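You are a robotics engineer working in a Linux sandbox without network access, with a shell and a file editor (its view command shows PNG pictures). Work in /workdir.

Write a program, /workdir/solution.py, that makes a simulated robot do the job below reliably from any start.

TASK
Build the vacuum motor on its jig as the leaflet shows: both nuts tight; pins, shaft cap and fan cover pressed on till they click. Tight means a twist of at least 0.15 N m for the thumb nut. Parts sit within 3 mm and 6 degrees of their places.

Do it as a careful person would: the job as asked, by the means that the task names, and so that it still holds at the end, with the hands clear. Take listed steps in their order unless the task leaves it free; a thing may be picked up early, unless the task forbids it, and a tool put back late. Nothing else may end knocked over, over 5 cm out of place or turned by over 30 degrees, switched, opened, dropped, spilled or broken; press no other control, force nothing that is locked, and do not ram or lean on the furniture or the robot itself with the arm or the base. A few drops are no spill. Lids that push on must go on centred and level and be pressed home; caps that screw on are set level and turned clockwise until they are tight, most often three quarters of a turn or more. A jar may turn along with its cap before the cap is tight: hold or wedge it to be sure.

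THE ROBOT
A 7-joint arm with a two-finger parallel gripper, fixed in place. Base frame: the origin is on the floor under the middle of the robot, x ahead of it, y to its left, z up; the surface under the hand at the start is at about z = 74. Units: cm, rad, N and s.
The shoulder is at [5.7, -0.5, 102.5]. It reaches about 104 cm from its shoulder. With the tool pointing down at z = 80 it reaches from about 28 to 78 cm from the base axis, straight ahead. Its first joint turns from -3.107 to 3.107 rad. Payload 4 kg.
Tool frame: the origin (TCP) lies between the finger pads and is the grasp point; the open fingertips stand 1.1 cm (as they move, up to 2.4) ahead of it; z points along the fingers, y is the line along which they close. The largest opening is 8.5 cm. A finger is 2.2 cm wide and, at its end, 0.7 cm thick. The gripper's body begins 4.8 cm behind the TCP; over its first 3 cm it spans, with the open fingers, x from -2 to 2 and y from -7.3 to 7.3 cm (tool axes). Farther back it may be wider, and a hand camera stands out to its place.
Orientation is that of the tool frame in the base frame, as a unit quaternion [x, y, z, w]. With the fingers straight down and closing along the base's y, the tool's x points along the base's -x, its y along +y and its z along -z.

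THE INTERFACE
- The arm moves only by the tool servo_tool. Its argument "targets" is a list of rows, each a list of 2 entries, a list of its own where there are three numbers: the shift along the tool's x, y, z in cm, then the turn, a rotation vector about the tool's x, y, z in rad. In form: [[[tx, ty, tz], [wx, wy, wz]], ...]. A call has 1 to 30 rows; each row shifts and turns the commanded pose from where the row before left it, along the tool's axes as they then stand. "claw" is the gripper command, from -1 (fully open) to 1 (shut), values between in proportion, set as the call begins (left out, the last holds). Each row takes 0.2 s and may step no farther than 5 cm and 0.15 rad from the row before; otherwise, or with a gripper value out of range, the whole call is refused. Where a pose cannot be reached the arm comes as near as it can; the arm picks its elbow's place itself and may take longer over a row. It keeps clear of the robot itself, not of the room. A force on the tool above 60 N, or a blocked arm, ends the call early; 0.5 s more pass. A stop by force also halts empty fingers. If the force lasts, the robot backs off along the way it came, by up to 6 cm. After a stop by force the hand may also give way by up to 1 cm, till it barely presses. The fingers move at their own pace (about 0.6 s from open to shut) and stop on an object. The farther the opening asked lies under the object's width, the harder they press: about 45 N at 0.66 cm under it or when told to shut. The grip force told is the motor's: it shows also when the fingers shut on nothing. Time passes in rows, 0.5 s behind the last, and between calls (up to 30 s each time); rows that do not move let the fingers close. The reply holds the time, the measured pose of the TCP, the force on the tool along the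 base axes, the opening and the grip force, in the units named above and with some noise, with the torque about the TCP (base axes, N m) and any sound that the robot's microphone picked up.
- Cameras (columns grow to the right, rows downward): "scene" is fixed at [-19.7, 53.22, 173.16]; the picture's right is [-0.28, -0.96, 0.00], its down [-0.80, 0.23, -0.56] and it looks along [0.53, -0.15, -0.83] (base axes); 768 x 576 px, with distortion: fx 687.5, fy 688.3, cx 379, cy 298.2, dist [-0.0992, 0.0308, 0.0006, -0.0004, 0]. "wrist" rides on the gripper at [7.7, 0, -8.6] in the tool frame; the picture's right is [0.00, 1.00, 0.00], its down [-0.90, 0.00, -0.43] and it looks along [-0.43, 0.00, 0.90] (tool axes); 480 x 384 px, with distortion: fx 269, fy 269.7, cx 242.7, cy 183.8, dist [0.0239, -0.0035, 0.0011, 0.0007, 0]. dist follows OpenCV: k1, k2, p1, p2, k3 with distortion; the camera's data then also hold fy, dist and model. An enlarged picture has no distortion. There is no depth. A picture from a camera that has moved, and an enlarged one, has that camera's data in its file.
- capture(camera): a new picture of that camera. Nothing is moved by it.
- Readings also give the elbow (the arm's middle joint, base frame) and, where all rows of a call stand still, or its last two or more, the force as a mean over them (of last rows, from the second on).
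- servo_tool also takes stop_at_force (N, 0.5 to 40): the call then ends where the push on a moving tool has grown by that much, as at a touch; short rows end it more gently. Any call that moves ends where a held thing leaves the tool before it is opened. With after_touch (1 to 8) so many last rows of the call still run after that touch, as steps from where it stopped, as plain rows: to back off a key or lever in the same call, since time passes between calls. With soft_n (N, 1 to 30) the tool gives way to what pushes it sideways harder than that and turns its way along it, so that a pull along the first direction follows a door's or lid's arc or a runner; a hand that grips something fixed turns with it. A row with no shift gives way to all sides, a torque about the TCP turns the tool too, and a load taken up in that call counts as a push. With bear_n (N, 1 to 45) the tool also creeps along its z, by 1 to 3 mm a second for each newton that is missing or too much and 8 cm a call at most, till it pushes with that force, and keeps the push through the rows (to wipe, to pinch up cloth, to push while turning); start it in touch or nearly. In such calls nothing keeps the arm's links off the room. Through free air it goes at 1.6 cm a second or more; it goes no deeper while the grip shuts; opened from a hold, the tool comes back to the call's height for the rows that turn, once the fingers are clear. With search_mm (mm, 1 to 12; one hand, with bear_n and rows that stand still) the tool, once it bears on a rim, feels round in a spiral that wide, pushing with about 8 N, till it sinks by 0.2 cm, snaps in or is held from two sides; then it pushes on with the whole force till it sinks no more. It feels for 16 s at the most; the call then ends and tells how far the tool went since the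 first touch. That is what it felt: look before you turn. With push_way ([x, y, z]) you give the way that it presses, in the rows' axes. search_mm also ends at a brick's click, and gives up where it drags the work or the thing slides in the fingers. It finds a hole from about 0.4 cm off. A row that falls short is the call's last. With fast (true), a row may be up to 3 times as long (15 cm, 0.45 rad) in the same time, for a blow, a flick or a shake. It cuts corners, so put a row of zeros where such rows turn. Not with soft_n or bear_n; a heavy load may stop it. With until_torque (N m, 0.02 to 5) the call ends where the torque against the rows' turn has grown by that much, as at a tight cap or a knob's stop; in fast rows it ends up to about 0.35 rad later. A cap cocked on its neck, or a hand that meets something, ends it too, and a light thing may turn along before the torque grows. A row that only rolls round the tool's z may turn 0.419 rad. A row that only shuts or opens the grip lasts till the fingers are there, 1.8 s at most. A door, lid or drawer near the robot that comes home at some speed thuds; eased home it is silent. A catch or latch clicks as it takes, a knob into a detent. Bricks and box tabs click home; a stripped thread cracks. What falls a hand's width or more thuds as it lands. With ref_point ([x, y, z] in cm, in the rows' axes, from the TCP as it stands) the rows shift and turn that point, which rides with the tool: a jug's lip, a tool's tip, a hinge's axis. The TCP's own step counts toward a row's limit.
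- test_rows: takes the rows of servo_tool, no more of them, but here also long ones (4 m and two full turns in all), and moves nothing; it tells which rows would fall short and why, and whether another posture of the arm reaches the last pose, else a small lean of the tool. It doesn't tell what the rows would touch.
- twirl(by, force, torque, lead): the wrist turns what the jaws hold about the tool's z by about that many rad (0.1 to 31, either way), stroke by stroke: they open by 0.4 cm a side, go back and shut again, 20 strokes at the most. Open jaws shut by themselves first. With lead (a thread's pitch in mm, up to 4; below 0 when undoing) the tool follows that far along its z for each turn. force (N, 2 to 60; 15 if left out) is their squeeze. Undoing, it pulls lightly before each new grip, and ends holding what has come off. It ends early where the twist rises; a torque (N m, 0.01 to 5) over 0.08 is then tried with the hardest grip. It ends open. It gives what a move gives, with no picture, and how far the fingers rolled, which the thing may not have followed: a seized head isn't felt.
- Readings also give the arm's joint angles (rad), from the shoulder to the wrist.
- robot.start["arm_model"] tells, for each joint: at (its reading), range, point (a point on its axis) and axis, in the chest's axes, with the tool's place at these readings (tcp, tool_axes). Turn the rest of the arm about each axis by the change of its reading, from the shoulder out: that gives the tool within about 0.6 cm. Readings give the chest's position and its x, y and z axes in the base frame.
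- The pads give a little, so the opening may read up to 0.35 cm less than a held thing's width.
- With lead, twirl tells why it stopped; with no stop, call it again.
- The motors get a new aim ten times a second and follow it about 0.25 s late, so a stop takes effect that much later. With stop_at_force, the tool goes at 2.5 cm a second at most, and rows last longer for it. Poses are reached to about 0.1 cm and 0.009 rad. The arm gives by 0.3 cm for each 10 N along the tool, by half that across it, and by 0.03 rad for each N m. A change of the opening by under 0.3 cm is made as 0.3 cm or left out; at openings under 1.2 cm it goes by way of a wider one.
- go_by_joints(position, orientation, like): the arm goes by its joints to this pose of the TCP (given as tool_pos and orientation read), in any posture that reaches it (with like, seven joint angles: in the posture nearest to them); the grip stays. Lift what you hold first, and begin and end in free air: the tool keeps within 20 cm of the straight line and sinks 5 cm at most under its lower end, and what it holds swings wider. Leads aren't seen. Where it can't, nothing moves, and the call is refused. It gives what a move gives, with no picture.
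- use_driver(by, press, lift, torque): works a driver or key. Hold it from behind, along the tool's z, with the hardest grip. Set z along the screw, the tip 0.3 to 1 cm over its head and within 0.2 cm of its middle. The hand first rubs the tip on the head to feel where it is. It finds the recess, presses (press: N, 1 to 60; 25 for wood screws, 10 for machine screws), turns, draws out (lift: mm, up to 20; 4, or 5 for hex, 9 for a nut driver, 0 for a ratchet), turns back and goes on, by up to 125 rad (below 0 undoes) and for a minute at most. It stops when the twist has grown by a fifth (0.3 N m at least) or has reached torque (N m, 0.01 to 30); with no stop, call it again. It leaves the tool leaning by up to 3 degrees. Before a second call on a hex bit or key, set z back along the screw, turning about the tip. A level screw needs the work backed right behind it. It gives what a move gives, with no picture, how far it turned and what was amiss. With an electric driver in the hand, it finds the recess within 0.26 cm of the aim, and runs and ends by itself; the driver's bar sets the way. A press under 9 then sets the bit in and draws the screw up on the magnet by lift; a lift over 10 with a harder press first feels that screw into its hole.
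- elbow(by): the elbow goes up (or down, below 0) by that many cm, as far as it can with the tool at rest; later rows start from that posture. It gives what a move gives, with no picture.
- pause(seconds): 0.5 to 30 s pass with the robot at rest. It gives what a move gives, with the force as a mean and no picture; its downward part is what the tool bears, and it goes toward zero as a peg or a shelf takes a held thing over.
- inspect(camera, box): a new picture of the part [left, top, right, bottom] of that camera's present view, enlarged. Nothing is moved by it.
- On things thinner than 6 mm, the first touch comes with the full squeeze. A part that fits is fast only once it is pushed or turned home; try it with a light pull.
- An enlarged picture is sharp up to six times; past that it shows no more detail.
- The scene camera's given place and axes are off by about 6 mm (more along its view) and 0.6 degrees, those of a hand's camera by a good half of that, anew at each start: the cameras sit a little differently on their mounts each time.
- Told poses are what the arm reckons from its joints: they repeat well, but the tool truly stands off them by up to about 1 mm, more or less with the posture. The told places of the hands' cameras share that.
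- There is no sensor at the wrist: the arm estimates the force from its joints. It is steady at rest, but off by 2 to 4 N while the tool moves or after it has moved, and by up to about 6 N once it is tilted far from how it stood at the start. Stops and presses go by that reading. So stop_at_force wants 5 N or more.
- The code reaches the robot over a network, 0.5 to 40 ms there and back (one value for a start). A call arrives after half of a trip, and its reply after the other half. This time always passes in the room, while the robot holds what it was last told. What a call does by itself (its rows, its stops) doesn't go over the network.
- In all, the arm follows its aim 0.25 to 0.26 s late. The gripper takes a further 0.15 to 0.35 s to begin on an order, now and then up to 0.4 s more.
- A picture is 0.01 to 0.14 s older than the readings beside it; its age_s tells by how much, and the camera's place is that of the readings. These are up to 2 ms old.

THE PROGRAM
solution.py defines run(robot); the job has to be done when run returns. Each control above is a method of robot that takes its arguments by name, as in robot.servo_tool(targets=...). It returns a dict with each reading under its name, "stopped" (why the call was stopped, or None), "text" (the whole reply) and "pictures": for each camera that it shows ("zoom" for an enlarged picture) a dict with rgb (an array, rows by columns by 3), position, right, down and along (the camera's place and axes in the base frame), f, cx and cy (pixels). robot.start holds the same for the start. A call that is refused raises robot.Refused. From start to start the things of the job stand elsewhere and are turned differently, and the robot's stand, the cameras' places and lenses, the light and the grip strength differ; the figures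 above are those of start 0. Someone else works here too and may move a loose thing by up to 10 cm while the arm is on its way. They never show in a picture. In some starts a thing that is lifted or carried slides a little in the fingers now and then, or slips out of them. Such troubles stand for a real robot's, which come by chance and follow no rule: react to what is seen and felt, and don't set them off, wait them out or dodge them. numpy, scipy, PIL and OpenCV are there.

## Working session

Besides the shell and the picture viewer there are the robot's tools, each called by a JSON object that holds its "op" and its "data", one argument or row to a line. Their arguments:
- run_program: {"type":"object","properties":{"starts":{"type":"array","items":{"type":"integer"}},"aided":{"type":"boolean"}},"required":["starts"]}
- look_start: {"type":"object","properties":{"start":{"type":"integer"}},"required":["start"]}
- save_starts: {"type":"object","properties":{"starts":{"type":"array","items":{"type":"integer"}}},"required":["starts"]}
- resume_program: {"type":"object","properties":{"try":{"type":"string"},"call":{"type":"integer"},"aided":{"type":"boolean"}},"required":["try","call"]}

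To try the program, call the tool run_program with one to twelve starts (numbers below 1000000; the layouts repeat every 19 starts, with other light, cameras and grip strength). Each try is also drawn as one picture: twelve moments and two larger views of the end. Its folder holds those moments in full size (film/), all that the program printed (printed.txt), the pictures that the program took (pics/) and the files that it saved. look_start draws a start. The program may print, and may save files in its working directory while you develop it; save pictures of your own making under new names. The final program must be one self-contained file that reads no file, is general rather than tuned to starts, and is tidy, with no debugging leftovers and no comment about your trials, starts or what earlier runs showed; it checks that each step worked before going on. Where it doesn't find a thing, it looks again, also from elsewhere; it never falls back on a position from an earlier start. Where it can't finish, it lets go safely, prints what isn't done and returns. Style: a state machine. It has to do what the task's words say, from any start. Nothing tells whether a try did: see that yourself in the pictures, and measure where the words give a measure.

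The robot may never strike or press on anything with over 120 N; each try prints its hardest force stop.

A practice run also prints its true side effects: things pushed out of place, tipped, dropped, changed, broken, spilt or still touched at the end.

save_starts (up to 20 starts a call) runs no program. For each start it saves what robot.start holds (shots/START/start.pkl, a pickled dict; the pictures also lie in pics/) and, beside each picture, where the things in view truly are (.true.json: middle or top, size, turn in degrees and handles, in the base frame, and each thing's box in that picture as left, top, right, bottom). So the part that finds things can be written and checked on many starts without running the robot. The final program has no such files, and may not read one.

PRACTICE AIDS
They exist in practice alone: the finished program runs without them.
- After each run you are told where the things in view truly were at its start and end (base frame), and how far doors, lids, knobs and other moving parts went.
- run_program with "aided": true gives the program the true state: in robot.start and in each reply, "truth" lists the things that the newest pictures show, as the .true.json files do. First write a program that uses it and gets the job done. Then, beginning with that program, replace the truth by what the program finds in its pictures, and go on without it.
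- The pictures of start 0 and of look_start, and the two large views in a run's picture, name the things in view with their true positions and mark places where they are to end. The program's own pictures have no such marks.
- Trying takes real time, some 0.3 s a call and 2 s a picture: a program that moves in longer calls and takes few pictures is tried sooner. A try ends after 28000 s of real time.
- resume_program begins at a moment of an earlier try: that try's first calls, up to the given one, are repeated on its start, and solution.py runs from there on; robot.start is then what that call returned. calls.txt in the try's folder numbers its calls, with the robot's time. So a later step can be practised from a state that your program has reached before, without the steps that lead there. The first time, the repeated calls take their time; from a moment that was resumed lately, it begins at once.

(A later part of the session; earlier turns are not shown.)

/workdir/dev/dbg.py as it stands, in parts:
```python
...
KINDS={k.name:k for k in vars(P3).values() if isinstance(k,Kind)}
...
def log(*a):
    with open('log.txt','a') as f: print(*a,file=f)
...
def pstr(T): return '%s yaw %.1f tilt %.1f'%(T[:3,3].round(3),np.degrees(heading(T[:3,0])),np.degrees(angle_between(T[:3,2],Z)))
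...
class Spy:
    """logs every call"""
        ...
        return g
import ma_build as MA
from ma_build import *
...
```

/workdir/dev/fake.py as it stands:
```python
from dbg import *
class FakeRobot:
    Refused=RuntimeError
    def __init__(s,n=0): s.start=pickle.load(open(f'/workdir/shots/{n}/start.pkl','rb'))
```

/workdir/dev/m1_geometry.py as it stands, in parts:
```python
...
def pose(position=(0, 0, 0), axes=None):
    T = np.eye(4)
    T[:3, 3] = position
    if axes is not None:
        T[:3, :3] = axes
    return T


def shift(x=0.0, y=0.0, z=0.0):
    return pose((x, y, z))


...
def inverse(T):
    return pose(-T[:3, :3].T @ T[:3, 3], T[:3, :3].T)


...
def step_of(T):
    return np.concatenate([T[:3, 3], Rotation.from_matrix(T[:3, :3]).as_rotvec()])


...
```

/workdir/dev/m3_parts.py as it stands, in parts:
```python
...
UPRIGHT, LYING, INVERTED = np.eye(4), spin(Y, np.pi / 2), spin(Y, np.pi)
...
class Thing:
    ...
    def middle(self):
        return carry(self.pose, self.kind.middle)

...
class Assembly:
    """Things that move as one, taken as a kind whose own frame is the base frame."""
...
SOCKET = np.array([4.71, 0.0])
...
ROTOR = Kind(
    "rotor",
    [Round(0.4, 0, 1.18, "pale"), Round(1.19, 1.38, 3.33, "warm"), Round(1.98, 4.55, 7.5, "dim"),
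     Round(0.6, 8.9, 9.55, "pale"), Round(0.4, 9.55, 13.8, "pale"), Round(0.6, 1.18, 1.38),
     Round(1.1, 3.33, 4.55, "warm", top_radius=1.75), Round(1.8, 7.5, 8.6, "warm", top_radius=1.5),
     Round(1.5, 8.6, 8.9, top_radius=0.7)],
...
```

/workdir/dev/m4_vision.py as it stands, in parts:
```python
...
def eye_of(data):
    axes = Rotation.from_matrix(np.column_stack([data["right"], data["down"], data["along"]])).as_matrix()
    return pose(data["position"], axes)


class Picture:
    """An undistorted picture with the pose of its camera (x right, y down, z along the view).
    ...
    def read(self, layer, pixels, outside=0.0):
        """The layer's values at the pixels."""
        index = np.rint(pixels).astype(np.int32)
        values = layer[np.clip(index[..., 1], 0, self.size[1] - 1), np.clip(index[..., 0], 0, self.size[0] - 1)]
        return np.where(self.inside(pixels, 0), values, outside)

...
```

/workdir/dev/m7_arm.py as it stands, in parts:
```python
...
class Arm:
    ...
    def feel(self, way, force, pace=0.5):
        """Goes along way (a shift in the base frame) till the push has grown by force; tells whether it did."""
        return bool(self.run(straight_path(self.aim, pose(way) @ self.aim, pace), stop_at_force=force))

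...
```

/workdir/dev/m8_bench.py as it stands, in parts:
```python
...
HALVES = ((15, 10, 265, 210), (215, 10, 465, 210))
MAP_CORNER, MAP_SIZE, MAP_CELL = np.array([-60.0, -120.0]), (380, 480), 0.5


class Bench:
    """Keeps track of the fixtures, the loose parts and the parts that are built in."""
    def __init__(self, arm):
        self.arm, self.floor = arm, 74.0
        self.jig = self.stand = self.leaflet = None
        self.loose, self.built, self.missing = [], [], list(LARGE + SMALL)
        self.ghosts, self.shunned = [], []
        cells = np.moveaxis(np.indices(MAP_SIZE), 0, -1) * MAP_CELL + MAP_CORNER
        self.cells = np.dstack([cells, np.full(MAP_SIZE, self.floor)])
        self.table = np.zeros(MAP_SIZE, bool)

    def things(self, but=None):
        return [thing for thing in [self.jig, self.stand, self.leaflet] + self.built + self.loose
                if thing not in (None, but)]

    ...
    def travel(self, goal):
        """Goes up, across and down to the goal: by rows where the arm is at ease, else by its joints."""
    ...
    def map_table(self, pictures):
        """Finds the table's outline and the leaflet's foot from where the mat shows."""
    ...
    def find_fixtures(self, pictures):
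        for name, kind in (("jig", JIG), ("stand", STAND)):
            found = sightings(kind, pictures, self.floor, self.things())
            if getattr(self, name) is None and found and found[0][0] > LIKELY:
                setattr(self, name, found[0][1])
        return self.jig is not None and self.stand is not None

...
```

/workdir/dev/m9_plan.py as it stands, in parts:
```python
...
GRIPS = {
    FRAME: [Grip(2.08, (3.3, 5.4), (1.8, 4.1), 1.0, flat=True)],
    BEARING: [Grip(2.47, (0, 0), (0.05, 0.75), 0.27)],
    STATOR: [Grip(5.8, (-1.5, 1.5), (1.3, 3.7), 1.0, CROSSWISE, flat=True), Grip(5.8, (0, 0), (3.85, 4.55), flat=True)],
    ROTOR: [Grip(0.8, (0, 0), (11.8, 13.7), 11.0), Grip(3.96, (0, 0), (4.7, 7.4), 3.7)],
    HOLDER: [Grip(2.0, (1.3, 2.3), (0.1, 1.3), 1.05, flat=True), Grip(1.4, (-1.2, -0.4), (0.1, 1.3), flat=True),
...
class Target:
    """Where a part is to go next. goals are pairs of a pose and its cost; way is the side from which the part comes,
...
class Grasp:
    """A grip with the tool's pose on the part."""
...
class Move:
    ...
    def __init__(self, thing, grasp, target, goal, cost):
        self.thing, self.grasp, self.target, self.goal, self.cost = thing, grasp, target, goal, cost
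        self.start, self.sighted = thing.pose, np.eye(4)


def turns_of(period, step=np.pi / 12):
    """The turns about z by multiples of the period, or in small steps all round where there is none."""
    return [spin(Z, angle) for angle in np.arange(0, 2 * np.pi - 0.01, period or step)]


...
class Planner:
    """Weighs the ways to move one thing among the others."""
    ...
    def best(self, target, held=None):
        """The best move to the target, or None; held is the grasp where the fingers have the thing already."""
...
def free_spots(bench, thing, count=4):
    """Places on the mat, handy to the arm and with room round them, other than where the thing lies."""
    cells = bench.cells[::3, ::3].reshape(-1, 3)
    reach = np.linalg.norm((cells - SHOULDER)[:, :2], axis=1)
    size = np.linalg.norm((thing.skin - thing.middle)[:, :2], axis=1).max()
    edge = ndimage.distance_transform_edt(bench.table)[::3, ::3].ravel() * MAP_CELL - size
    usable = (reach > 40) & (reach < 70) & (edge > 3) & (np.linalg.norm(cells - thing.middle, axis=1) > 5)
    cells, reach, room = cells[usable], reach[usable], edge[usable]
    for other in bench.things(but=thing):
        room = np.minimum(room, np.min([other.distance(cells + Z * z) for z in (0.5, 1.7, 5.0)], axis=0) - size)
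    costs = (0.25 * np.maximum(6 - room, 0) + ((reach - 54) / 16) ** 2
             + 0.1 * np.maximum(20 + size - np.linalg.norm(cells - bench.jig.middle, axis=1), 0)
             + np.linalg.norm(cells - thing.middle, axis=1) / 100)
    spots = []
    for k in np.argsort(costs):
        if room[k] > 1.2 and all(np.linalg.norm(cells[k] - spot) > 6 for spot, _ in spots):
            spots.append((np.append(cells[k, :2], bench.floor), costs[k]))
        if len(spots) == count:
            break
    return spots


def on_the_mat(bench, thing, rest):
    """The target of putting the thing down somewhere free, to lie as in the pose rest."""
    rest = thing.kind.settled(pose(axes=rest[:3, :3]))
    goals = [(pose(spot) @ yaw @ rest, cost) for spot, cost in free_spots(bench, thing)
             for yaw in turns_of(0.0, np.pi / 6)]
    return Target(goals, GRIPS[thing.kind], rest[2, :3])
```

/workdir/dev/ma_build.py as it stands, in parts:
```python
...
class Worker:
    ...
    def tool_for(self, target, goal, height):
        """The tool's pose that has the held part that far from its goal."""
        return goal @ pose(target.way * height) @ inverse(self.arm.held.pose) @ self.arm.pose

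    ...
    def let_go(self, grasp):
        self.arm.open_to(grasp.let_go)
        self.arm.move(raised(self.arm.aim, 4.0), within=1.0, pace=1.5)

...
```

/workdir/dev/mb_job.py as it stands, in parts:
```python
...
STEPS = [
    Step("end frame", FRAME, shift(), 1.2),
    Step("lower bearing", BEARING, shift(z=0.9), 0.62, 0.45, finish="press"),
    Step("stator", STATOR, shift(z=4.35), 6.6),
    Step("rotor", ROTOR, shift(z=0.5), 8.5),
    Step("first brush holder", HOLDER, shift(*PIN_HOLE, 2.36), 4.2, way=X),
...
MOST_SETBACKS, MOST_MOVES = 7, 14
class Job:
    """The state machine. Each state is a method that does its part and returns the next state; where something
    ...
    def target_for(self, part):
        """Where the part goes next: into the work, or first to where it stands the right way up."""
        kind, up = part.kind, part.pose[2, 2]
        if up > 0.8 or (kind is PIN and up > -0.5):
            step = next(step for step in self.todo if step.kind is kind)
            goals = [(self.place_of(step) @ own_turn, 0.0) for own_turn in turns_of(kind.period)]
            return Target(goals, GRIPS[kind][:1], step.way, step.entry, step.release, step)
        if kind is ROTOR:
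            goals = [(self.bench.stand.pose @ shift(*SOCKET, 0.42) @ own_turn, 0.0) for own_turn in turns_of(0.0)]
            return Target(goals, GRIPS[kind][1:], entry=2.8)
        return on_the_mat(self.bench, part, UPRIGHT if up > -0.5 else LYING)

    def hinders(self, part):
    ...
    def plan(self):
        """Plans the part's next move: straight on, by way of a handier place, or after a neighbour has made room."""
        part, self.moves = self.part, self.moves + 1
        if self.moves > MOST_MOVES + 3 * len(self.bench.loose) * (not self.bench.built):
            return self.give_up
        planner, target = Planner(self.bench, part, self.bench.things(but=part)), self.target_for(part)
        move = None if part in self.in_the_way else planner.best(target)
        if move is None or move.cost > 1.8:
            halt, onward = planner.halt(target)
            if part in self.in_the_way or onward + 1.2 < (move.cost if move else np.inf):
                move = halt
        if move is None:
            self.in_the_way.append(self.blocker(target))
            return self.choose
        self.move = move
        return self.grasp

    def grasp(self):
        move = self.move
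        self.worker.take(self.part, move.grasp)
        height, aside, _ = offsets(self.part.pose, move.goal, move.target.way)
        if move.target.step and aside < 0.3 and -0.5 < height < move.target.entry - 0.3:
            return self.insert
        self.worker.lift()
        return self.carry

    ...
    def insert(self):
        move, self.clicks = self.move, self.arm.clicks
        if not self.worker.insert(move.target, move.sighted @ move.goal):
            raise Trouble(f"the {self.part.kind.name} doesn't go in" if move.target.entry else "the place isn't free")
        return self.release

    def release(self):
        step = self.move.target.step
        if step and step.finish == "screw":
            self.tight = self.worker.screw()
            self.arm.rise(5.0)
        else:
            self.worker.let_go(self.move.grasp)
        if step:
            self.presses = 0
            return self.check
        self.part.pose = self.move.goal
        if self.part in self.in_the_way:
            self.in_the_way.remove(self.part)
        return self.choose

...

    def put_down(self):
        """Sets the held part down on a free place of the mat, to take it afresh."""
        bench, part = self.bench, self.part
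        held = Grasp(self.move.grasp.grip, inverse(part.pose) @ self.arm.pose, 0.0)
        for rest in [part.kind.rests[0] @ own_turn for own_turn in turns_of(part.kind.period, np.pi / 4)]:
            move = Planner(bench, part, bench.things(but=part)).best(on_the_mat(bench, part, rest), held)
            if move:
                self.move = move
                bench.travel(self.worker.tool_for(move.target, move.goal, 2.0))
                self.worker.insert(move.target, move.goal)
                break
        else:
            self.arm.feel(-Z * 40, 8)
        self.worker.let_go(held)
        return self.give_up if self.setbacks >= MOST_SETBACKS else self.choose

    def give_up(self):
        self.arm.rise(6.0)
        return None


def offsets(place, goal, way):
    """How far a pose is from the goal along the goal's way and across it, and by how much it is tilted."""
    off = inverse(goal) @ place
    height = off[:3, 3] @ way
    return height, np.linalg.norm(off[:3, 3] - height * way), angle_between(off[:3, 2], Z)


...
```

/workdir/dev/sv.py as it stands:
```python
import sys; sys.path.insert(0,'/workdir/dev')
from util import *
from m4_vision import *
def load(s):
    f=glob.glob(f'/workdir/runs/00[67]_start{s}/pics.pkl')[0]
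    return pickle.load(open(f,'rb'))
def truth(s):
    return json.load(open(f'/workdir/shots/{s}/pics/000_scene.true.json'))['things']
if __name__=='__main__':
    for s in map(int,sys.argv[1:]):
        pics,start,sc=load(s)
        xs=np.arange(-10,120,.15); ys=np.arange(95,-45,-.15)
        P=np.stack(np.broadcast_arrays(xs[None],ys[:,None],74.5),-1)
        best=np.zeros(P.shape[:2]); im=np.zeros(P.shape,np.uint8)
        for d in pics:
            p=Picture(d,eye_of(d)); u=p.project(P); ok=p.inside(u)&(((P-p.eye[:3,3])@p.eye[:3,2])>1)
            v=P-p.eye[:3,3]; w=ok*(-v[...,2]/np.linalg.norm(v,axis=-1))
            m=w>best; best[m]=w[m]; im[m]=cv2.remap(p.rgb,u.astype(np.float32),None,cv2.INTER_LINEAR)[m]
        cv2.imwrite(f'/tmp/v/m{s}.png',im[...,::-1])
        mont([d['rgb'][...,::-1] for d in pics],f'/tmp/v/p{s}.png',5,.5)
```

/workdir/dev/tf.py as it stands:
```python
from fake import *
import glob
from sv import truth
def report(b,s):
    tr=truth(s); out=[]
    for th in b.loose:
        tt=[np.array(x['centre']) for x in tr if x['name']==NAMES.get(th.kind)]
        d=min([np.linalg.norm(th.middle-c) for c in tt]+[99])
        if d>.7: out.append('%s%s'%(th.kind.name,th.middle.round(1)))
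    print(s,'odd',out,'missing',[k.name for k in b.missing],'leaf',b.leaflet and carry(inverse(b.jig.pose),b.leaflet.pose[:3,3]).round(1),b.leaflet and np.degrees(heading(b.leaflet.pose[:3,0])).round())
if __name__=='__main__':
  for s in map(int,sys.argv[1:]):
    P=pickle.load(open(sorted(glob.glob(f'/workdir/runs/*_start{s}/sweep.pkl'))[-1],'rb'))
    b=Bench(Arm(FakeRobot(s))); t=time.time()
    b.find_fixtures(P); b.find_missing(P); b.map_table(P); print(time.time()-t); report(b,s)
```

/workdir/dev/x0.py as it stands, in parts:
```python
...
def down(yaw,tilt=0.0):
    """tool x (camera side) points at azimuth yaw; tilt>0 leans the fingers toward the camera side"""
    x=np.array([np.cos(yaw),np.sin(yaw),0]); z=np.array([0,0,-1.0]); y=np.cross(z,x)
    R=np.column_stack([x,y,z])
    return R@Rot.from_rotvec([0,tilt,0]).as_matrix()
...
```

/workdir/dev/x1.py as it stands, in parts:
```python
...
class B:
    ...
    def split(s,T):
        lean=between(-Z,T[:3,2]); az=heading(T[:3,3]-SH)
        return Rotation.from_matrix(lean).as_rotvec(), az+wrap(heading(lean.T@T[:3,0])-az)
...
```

```bash
cd /workdir/dev; df -h /workdir | tail -1; du -sh ../runs; python - <<'EOF'
def sub(f,a,b,n=1):
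    s=open(f).read(); assert a in s,(f,a); open(f,'w').write(s.replace(a,b,n))
s=open('mb_job.py').read()
a=s.index('    def put_down'); b=s.index('    def give_up')
s=s[:a]+'''    def put_down(self):
        """Sets the held part down where it can be taken afresh; where no such place can be reached, straight down."""
        bench, part = self.bench, self.part
        held = Grasp(self.move.grasp.grip, inverse(part.pose) @ self.arm.pose, 0.0)
        targets = [self.socket()] * (part.kind is ROTOR) + [
            on_the_mat(bench, part, rest @ own_turn) for rest in part.kind.rests[:2]
            for own_turn in (turns_of(0.0, np.pi / 6) if abs(rest[2, 2]) < 0.5 else [UPRIGHT])]
        moves = [move for target in targets if (move := Planner(bench, part, bench.things(but=part)).best(target, held))]
        if moves and self.setbacks <= MOST_SETBACKS:
            move = self.move = min(moves, key=lambda move: move.cost)
            bench.travel(self.worker.tool_for(move.target, move.goal, move.target.entry + 2.0))
            self.worker.insert(move.target, move.goal)
        else:
            self.arm.feel(-Z * (self.arm.pose[2, 3] - bench.floor), 8)
        self.worker.let_go(held)
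        return self.give_up if self.setbacks >= MOST_SETBACKS else self.choose

'''+s[b:]
s=s.replace('''        if kind is ROTOR:
            goals = [(self.bench.stand.pose @ shift(*SOCKET, 0.42) @ own_turn, 0.0) for own_turn in turns_of(0.0)]
            return Target(goals, GRIPS[kind][1:], entry=2.8)
        return on_the_mat(self.bench, part, UPRIGHT if up > -0.5 else LYING)
''','''        return self.socket() if kind is ROTOR else on_the_mat(self.bench, part, UPRIGHT if up > -0.5 else LYING)

    def socket(self):
        """The target of standing the rotor in the stand, so that it can be taken by the top of its shaft."""
        goals = [(self.bench.stand.pose @ shift(*SOCKET, 0.42) @ own_turn, 0.0) for own_turn in turns_of(0.0)]
        return Target(goals, GRIPS[ROTOR][1:], entry=2.8)
''')
s=s.replace('''        self.move = move
        return self.grasp''','''        self.move, self.presses, self.tight, self.clicks = move, 0, False, self.arm.clicks
        return self.grasp''')
s=s.replace("        move, self.clicks = self.move, self.arm.clicks\n","        move = self.move\n")
s=s.replace("            self.presses = 0\n            return self.check","            return self.check")
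open('mb_job.py','w').write(s)
sub('m9_plan.py',"        self.start, self.sighted = thing.pose, np.eye(4)\n","        self.sighted = np.eye(4)\n")
s=open('m8_bench.py').read()
s=s.replace('''        cells = np.moveaxis(np.indices(MAP_SIZE), 0, -1) * MAP_CELL + MAP_CORNER
        self.cells = np.dstack([cells, np.full(MAP_SIZE, self.floor)])
''','').replace("self.cells","CELLS").replace("self.arm, self.floor = arm, 74.0","self.arm, self.floor = arm, TABLE_TOP")
s=s.replace("(380, 480), 0.5\n","(380, 480), 0.5\nTABLE_TOP = 74.0\nCELLS = np.dstack([np.moveaxis(np.indices(MAP_SIZE), 0, -1) * MAP_CELL + MAP_CORNER, np.full(MAP_SIZE, TABLE_TOP)])\n")
open('m8_bench.py','w').write(s)
sub('m9_plan.py','bench.cells','CELLS')

s=open('dbg.py').read()
s=s[:s.index('import ma_build as MA')]+'''import ma_build as MA, m8_bench as MB, mb_job as MJ, gzip, traceback
from mb_job import *
Assembly.name='work'
def _step(n): return [s for s in STEPS if s.name==n][0]
copyreg.pickle(Step,lambda s:(_step,(s.name,)))
def _grip(n,k): return GRIPS[KINDS[n]][k]
copyreg.pickle(Grip,lambda g:(_grip,[(k.name,v.index(g)) for k,v in GRIPS.items() if g in v][0]))
def _jpic(j,f,c,eye,hand): return Picture({'rgb':cv2.imdecode(j,1),'f':f,'cx':c[0],'cy':c[1]},eye,hand)
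copyreg.pickle(Picture,lambda p:(_jpic,(cv2.imencode('.jpg',p.rgb,[1,96,cv2.IMWRITE_JPEG_SAMPLING_FACTOR,cv2.IMWRITE_JPEG_SAMPLING_FACTOR_444])[1],p.f,p.centre,p.eye,p.hand)))
_fit=V.fit; SHOT=[0]; SPY=[None]; JOB=[None]
def spyfit(thing,pictures,spread,others=(),about=None,**k):
    r=_fit(thing,pictures,spread,others,about,**k); SHOT[0]+=1; n='f%04d_%03d'%(SPY[0].n if SPY[0] else 0,SHOT[0]%1000)
    ab=pose(thing.middle) if about is None else about; who=sys._getframe(1).f_code.co_name
    log('FIT',n,who,thing.kind.name,'step',step_of(inverse(ab)@r[0]@inverse(thing.pose)@ab),'borne %.2f'%r[1],pstr(r[0]))
    os.makedirs('fits',exist_ok=True)
    pickle.dump((thing,pictures,spread,others,about,r),open('fits/%s.pkl'%n,'wb'))
    return r
def save(job,name):
    arm=job.arm; r=arm.robot; arm.robot=job.robot=None; lens=arm.lens; arm.lens=dict(lens,rgb=np.zeros((384,480,0),np.uint8)); rep=arm.reply; arm.reply={k:v for k,v in rep.items() if k!='pictures'}
    os.makedirs('states',exist_ok=True)
    pickle.dump((job,r.n,name),gzip.open('states/%04d_%s.pkl'%(r.n,name),'wb',1)); arm.robot=job.robot=r; arm.lens=lens; arm.reply=rep
def load(f): return pickle.load(gzip.open(f,'rb'))
STATES='survey choose locate search plan grasp carry insert release check press accept recover put_down give_up'.split()
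def hook():
    MA.fit=spyfit
    def wrap_state(name):
        f=getattr(Job,name)
        def g(job):
            t=time.process_time()
            log('STATE',name,'#%d'%job.robot.n,'[%s]'%(job.todo[0].name if job.todo else ''),job.part and job.part.kind.name,str(job.trouble) if name=='recover' else '')
            if name not in('survey','locate','accept','release'): save(job,name)
            r=f(job); m=job.move
            if name=='plan' and r==job.grasp:
                T=m.thing.pose@m.grasp.tool; G=m.goal@m.grasp.tool
                log('PLAN',m.thing.kind.name,'->',m.target.step.name if m.target.step else 'socket' if m.target.entry else 'mat','cost %.2f'%m.cost,'w %.2f'%m.grasp.grip.width,'tilts %.0f %.0f'%tuple(np.degrees(np.arccos(-A[2,2].clip(-1,1))) for A in (T,G)),m.thing.middle.round(1),m.goal[:3,3].round(1),'cpu %.1f'%(time.process_time()-t))
            if name=='survey':
                b=job.bench; log('SURVEY jig',pstr(b.jig.pose),'err',step_of(job.arm.mount_error),'missing',[k.name for k in b.missing],'way',[p.kind.name for p in job.in_the_way],'leaf',b.leaflet and pstr(b.leaflet.pose),'cpu %.1f'%(time.process_time()-t))
            if name=='check' and job.part in job.bench.loose: log('CHECK',job.todo[0].name,'h %.2f aside %.2f tilt %.3f'%offsets(job.part.pose,m.goal,m.target.way),r.__name__)
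            if name=='insert': log('INSERTED h %.2f aside %.2f tilt %.3f'%offsets(job.part.pose,m.sighted@m.goal,m.target.way))
            return r
        g.__name__=name; setattr(Job,name,g)
    for n in STATES: wrap_state(n)
    fm=Bench.find_missing
    def find_missing(b,pictures,*a,**k):
        os.makedirs('fits',exist_ok=True); pickle.dump((pictures,b.things(),b.missing,b.floor),open('fits/find%04d.pkl'%SPY[0].n,'wb')); old=list(b.loose); t=time.process_time()
        fm(b,pictures,*a,**k); log('FOUND',[(t.kind.name,t.middle.round(1).tolist(),round(t.pose[2,2],1)) for t in b.loose if t not in old][:4],'missing',[k.name for k in b.missing],'cpu %.1f'%(time.process_time()-t))
    Bench.find_missing=find_missing
    MJ.print=lambda *a:log('SAY',*a)
def start(robot,resume=None,until=None):
    hook()
    if resume:
        job,n,name=load(resume); job.robot=job.arm.robot=SPY[0]=Spy(robot,n)
    else:
        SPY[0]=Spy(robot); job=Job(SPY[0]); name='survey'
    if until:
        acc=Job.accept
        def accept(j):
            r=acc(j); return None if len(j.bench.built)>=until else r
        Job.accept=accept
    try: job.run(getattr(job,name))
    except Exception: log('CRASH',traceback.format_exc()); raise
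'''
open('dbg.py','w').write(s)
EOF
cat > ../solution.py <<'EOF'
import sys; sys.path.insert(0,'/workdir/dev')
import dbg
def run(robot): dbg.start(robot)
EOF
python -c "import dbg; dbg.hook()"; python -m pyflakes --version 2>&1 | head -1
```

```text
/dev/vda        252G  2.8G   79G   4% /
1.4G	../runs
python3.13: No module named pyflakes
```

```bash
cd /workdir/dev; mkdir -p benches; cat > mkb.py <<'EOF'
from fake import *
import sv
from tf import report
for s in map(int,sys.argv[1:]):
    pics,start,sc=sv.load(s); P=[Picture(d,eye_of(d)) for d in pics]
    b=Bench(Arm(FakeRobot(s))); b.find_fixtures(P); b.find_missing(P); b.map_table(P); report(b,s); sys.stdout.flush()
    b.arm=None; pickle.dump(b,open(f'benches/{s}.pkl','wb'))
EOF
export OMP_NUM_THREADS=1 OPENBLAS_NUM_THREADS=1; (timeout 570 python mkb.py 0 2 4 6 8 10 12 14 16 18 > /tmp/mk0.txt 2>&1 &  timeout 570 python mkb.py 1 3 5 7 9 11 13 15 17 > /tmp/mk1.txt 2>&1; wait); cat /tmp/mk0.txt /tmp/mk1.txt | cut -c1-260
```

```text
0 odd ['thumb nut[50.4 11.6 74.8]'] missing ['brush holder', 'bearing', 'thumb nut'] leaf [ -4.2 -21.6   0. ] -51.0
2 odd ['thumb nut[61.   2.2 74.8]', 'thumb nut[83.9 -8.9 74.8]'] missing ['end frame', 'stator'] leaf [ -1.4 -18.    0. ] -47.0
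4 odd ['thumb nut[54.5  6.6 74.8]', 'thumb nut[62.8 13.  74.8]'] missing ['end frame'] leaf [  3.2 -20.9   0. ] -45.0
6 odd ['inlet seal[56.5 33.7 74.4]', 'thumb nut[74.8 28.4 74.8]', 'thumb nut[58.1 23.6 74.8]'] missing ['end frame', 'brush holder', 'bearing'] leaf [  9.3 -20.3  -0. ] -47.0
8 odd ['thumb nut[55.3 -5.2 74.8]', 'thumb nut[77.3 -1.8 74.8]'] missing ['end frame', 'lock pin', 'lock pin'] leaf [ -1.4 -23.2  -0. ] -41.0
10 odd ['brush holder[76.2  6.  74.7]', 'thumb nut[56.3  6.7 74.8]', 'thumb nut[ 78.1 -13.3  74.8]', 'collar[73.3 -1.9 74.4]'] missing ['rotor'] leaf [ -1.3 -21.6   0. ] -90.0
12 odd ['thumb nut[76.1 -5.3 74.8]'] missing ['end frame', 'stator', 'thumb nut'] leaf [ -2.3 -23.2   0. ] -45.0
14 odd ['thumb nut[50.9 11.2 74.8]', 'thumb nut[48.8  4.2 74.8]'] missing ['end frame', 'stator', 'rotor'] leaf [  1.2 -23.5   0. ] -57.0
16 odd ['fan cover[99.4 13.  76.7]', 'rotor[87.9 -9.1 76. ]', 'bearing[74.7 -9.6 74.4]', 'thumb nut[ 67.2 -12.5  74.8]', 'shaft cap[66.9  4.  74.7]', 'lock pin[75.8 -2.9 74.6]'] missing ['end frame', 'thumb nut'] leaf [  3.8 -22.9   0. ] -41.0
18 odd ['rotor[47.7  5.4 76. ]', 'thumb nut[67.6  3.1 74.8]', 'thumb nut[ 70.6 -11.3  74.8]'] missing ['inlet seal', 'bearing', 'bearing'] leaf [ -0.2 -17.3  -0. ] -48.0
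1 odd ['thumb nut[73.1 25.6 74.8]', 'thumb nut[64.5 -2.2 74.8]', 'shaft cap[54.3  8.8 74.7]'] missing ['rotor', 'bearing'] leaf [ -7.5 -21.6   0. ] -44.0
3 odd ['thumb nut[68.5 15.  74.8]', 'thumb nut[62.  17.9 74.8]'] missing [] leaf [ 10.3 -22.2   0. ] -44.0
5 odd ['fan bracket[70.6 74.8 75.5]', 'impeller[61.1 55.5 75. ]', 'fan cover[ 55.5 -14.6  76.7]', 'end frame[40.  44.2 79.8]', 'stator[44.4 69.5 76.3]', 'inlet seal[66.9 22.1 74.4]', 'thumb nut[56.9  8.8 74.8]', 'thumb nut[60.3 33.6 74.8]', 'lock pin[53.4 36.5
7 odd ['stator[26.4 37.5 76.3]', 'thumb nut[73.1 -4.7 74.8]', 'thumb nut[67.8  4.7 74.8]'] missing ['bearing', 'spacer'] leaf [ -3.2 -22.7   0. ] -46.0
9 odd ['thumb nut[63.9 -2.1 74.8]', 'thumb nut[67.1 -7.4 74.8]', 'lock pin[49.5 32.6 76. ]'] missing ['shaft cap'] leaf [  7.2 -22.4   0. ] -47.0
11 odd ['thumb nut[55.4  7.9 74.8]', 'thumb nut[58.6 28.6 74.8]'] missing ['brush holder', 'shaft cap'] leaf [  1.2 -20.1  -0. ] -47.0
13 odd ['thumb nut[73.3 30.9 74.8]', 'thumb nut[48.5  7.9 74.8]'] missing [] leaf [ -7.8 -21.7  -0. ] -49.0
15 odd ['thumb nut[54.7  5.4 74.8]', 'thumb nut[70.7 -6.8 74.8]'] missing ['shaft cap'] leaf [  2.4 -23.5  -0. ] -55.0
17 odd ['thumb nut[65.9 28.5 74.8]', 'thumb nut[53.6 12.  74.8]'] missing ['spacer', 'collar'] leaf [  2. -24.   0.] -53.0
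```

```bash
cd /workdir; ls dev; wc -l dev/m*.py; cat solution.py
```

```text
__pycache__
benches
calib0.py
dbg.py
delta0.npy
fake.py
leaf.py
lg.sh
look.py
m1_geometry.py
m2_shapes.py
m3_parts.py
m4_vision.py
m5_finder.py
m6_hand.py
m7_arm.py
m8_bench.py
m9_plan.py
ma_build.py
mb_job.py
meas.py
meas2.py
meas3.py
meas4.py
mkb.py
mont.py
old_m9.py
old_ma.py
old_vision.py
sv.py
t1.py
tf.py
tp.py
tp2.py
tp3.py
util.py
x0.py
x1.py
    91 dev/m1_geometry.py
    98 dev/m2_shapes.py
   201 dev/m3_parts.py
   227 dev/m4_vision.py
   131 dev/m5_finder.py
   130 dev/m6_hand.py
   130 dev/m7_arm.py
   212 dev/m8_bench.py
   232 dev/m9_plan.py
   166 dev/ma_build.py
   334 dev/mb_job.py
    37 dev/meas.py
    61 dev/meas2.py
    24 dev/meas3.py
    20 dev/meas4.py
     7 dev/mkb.py
    12 dev/mont.py
  2113 total
import sys; sys.path.insert(0,'/workdir/dev')
import dbg
def run(robot): dbg.start(robot)
```

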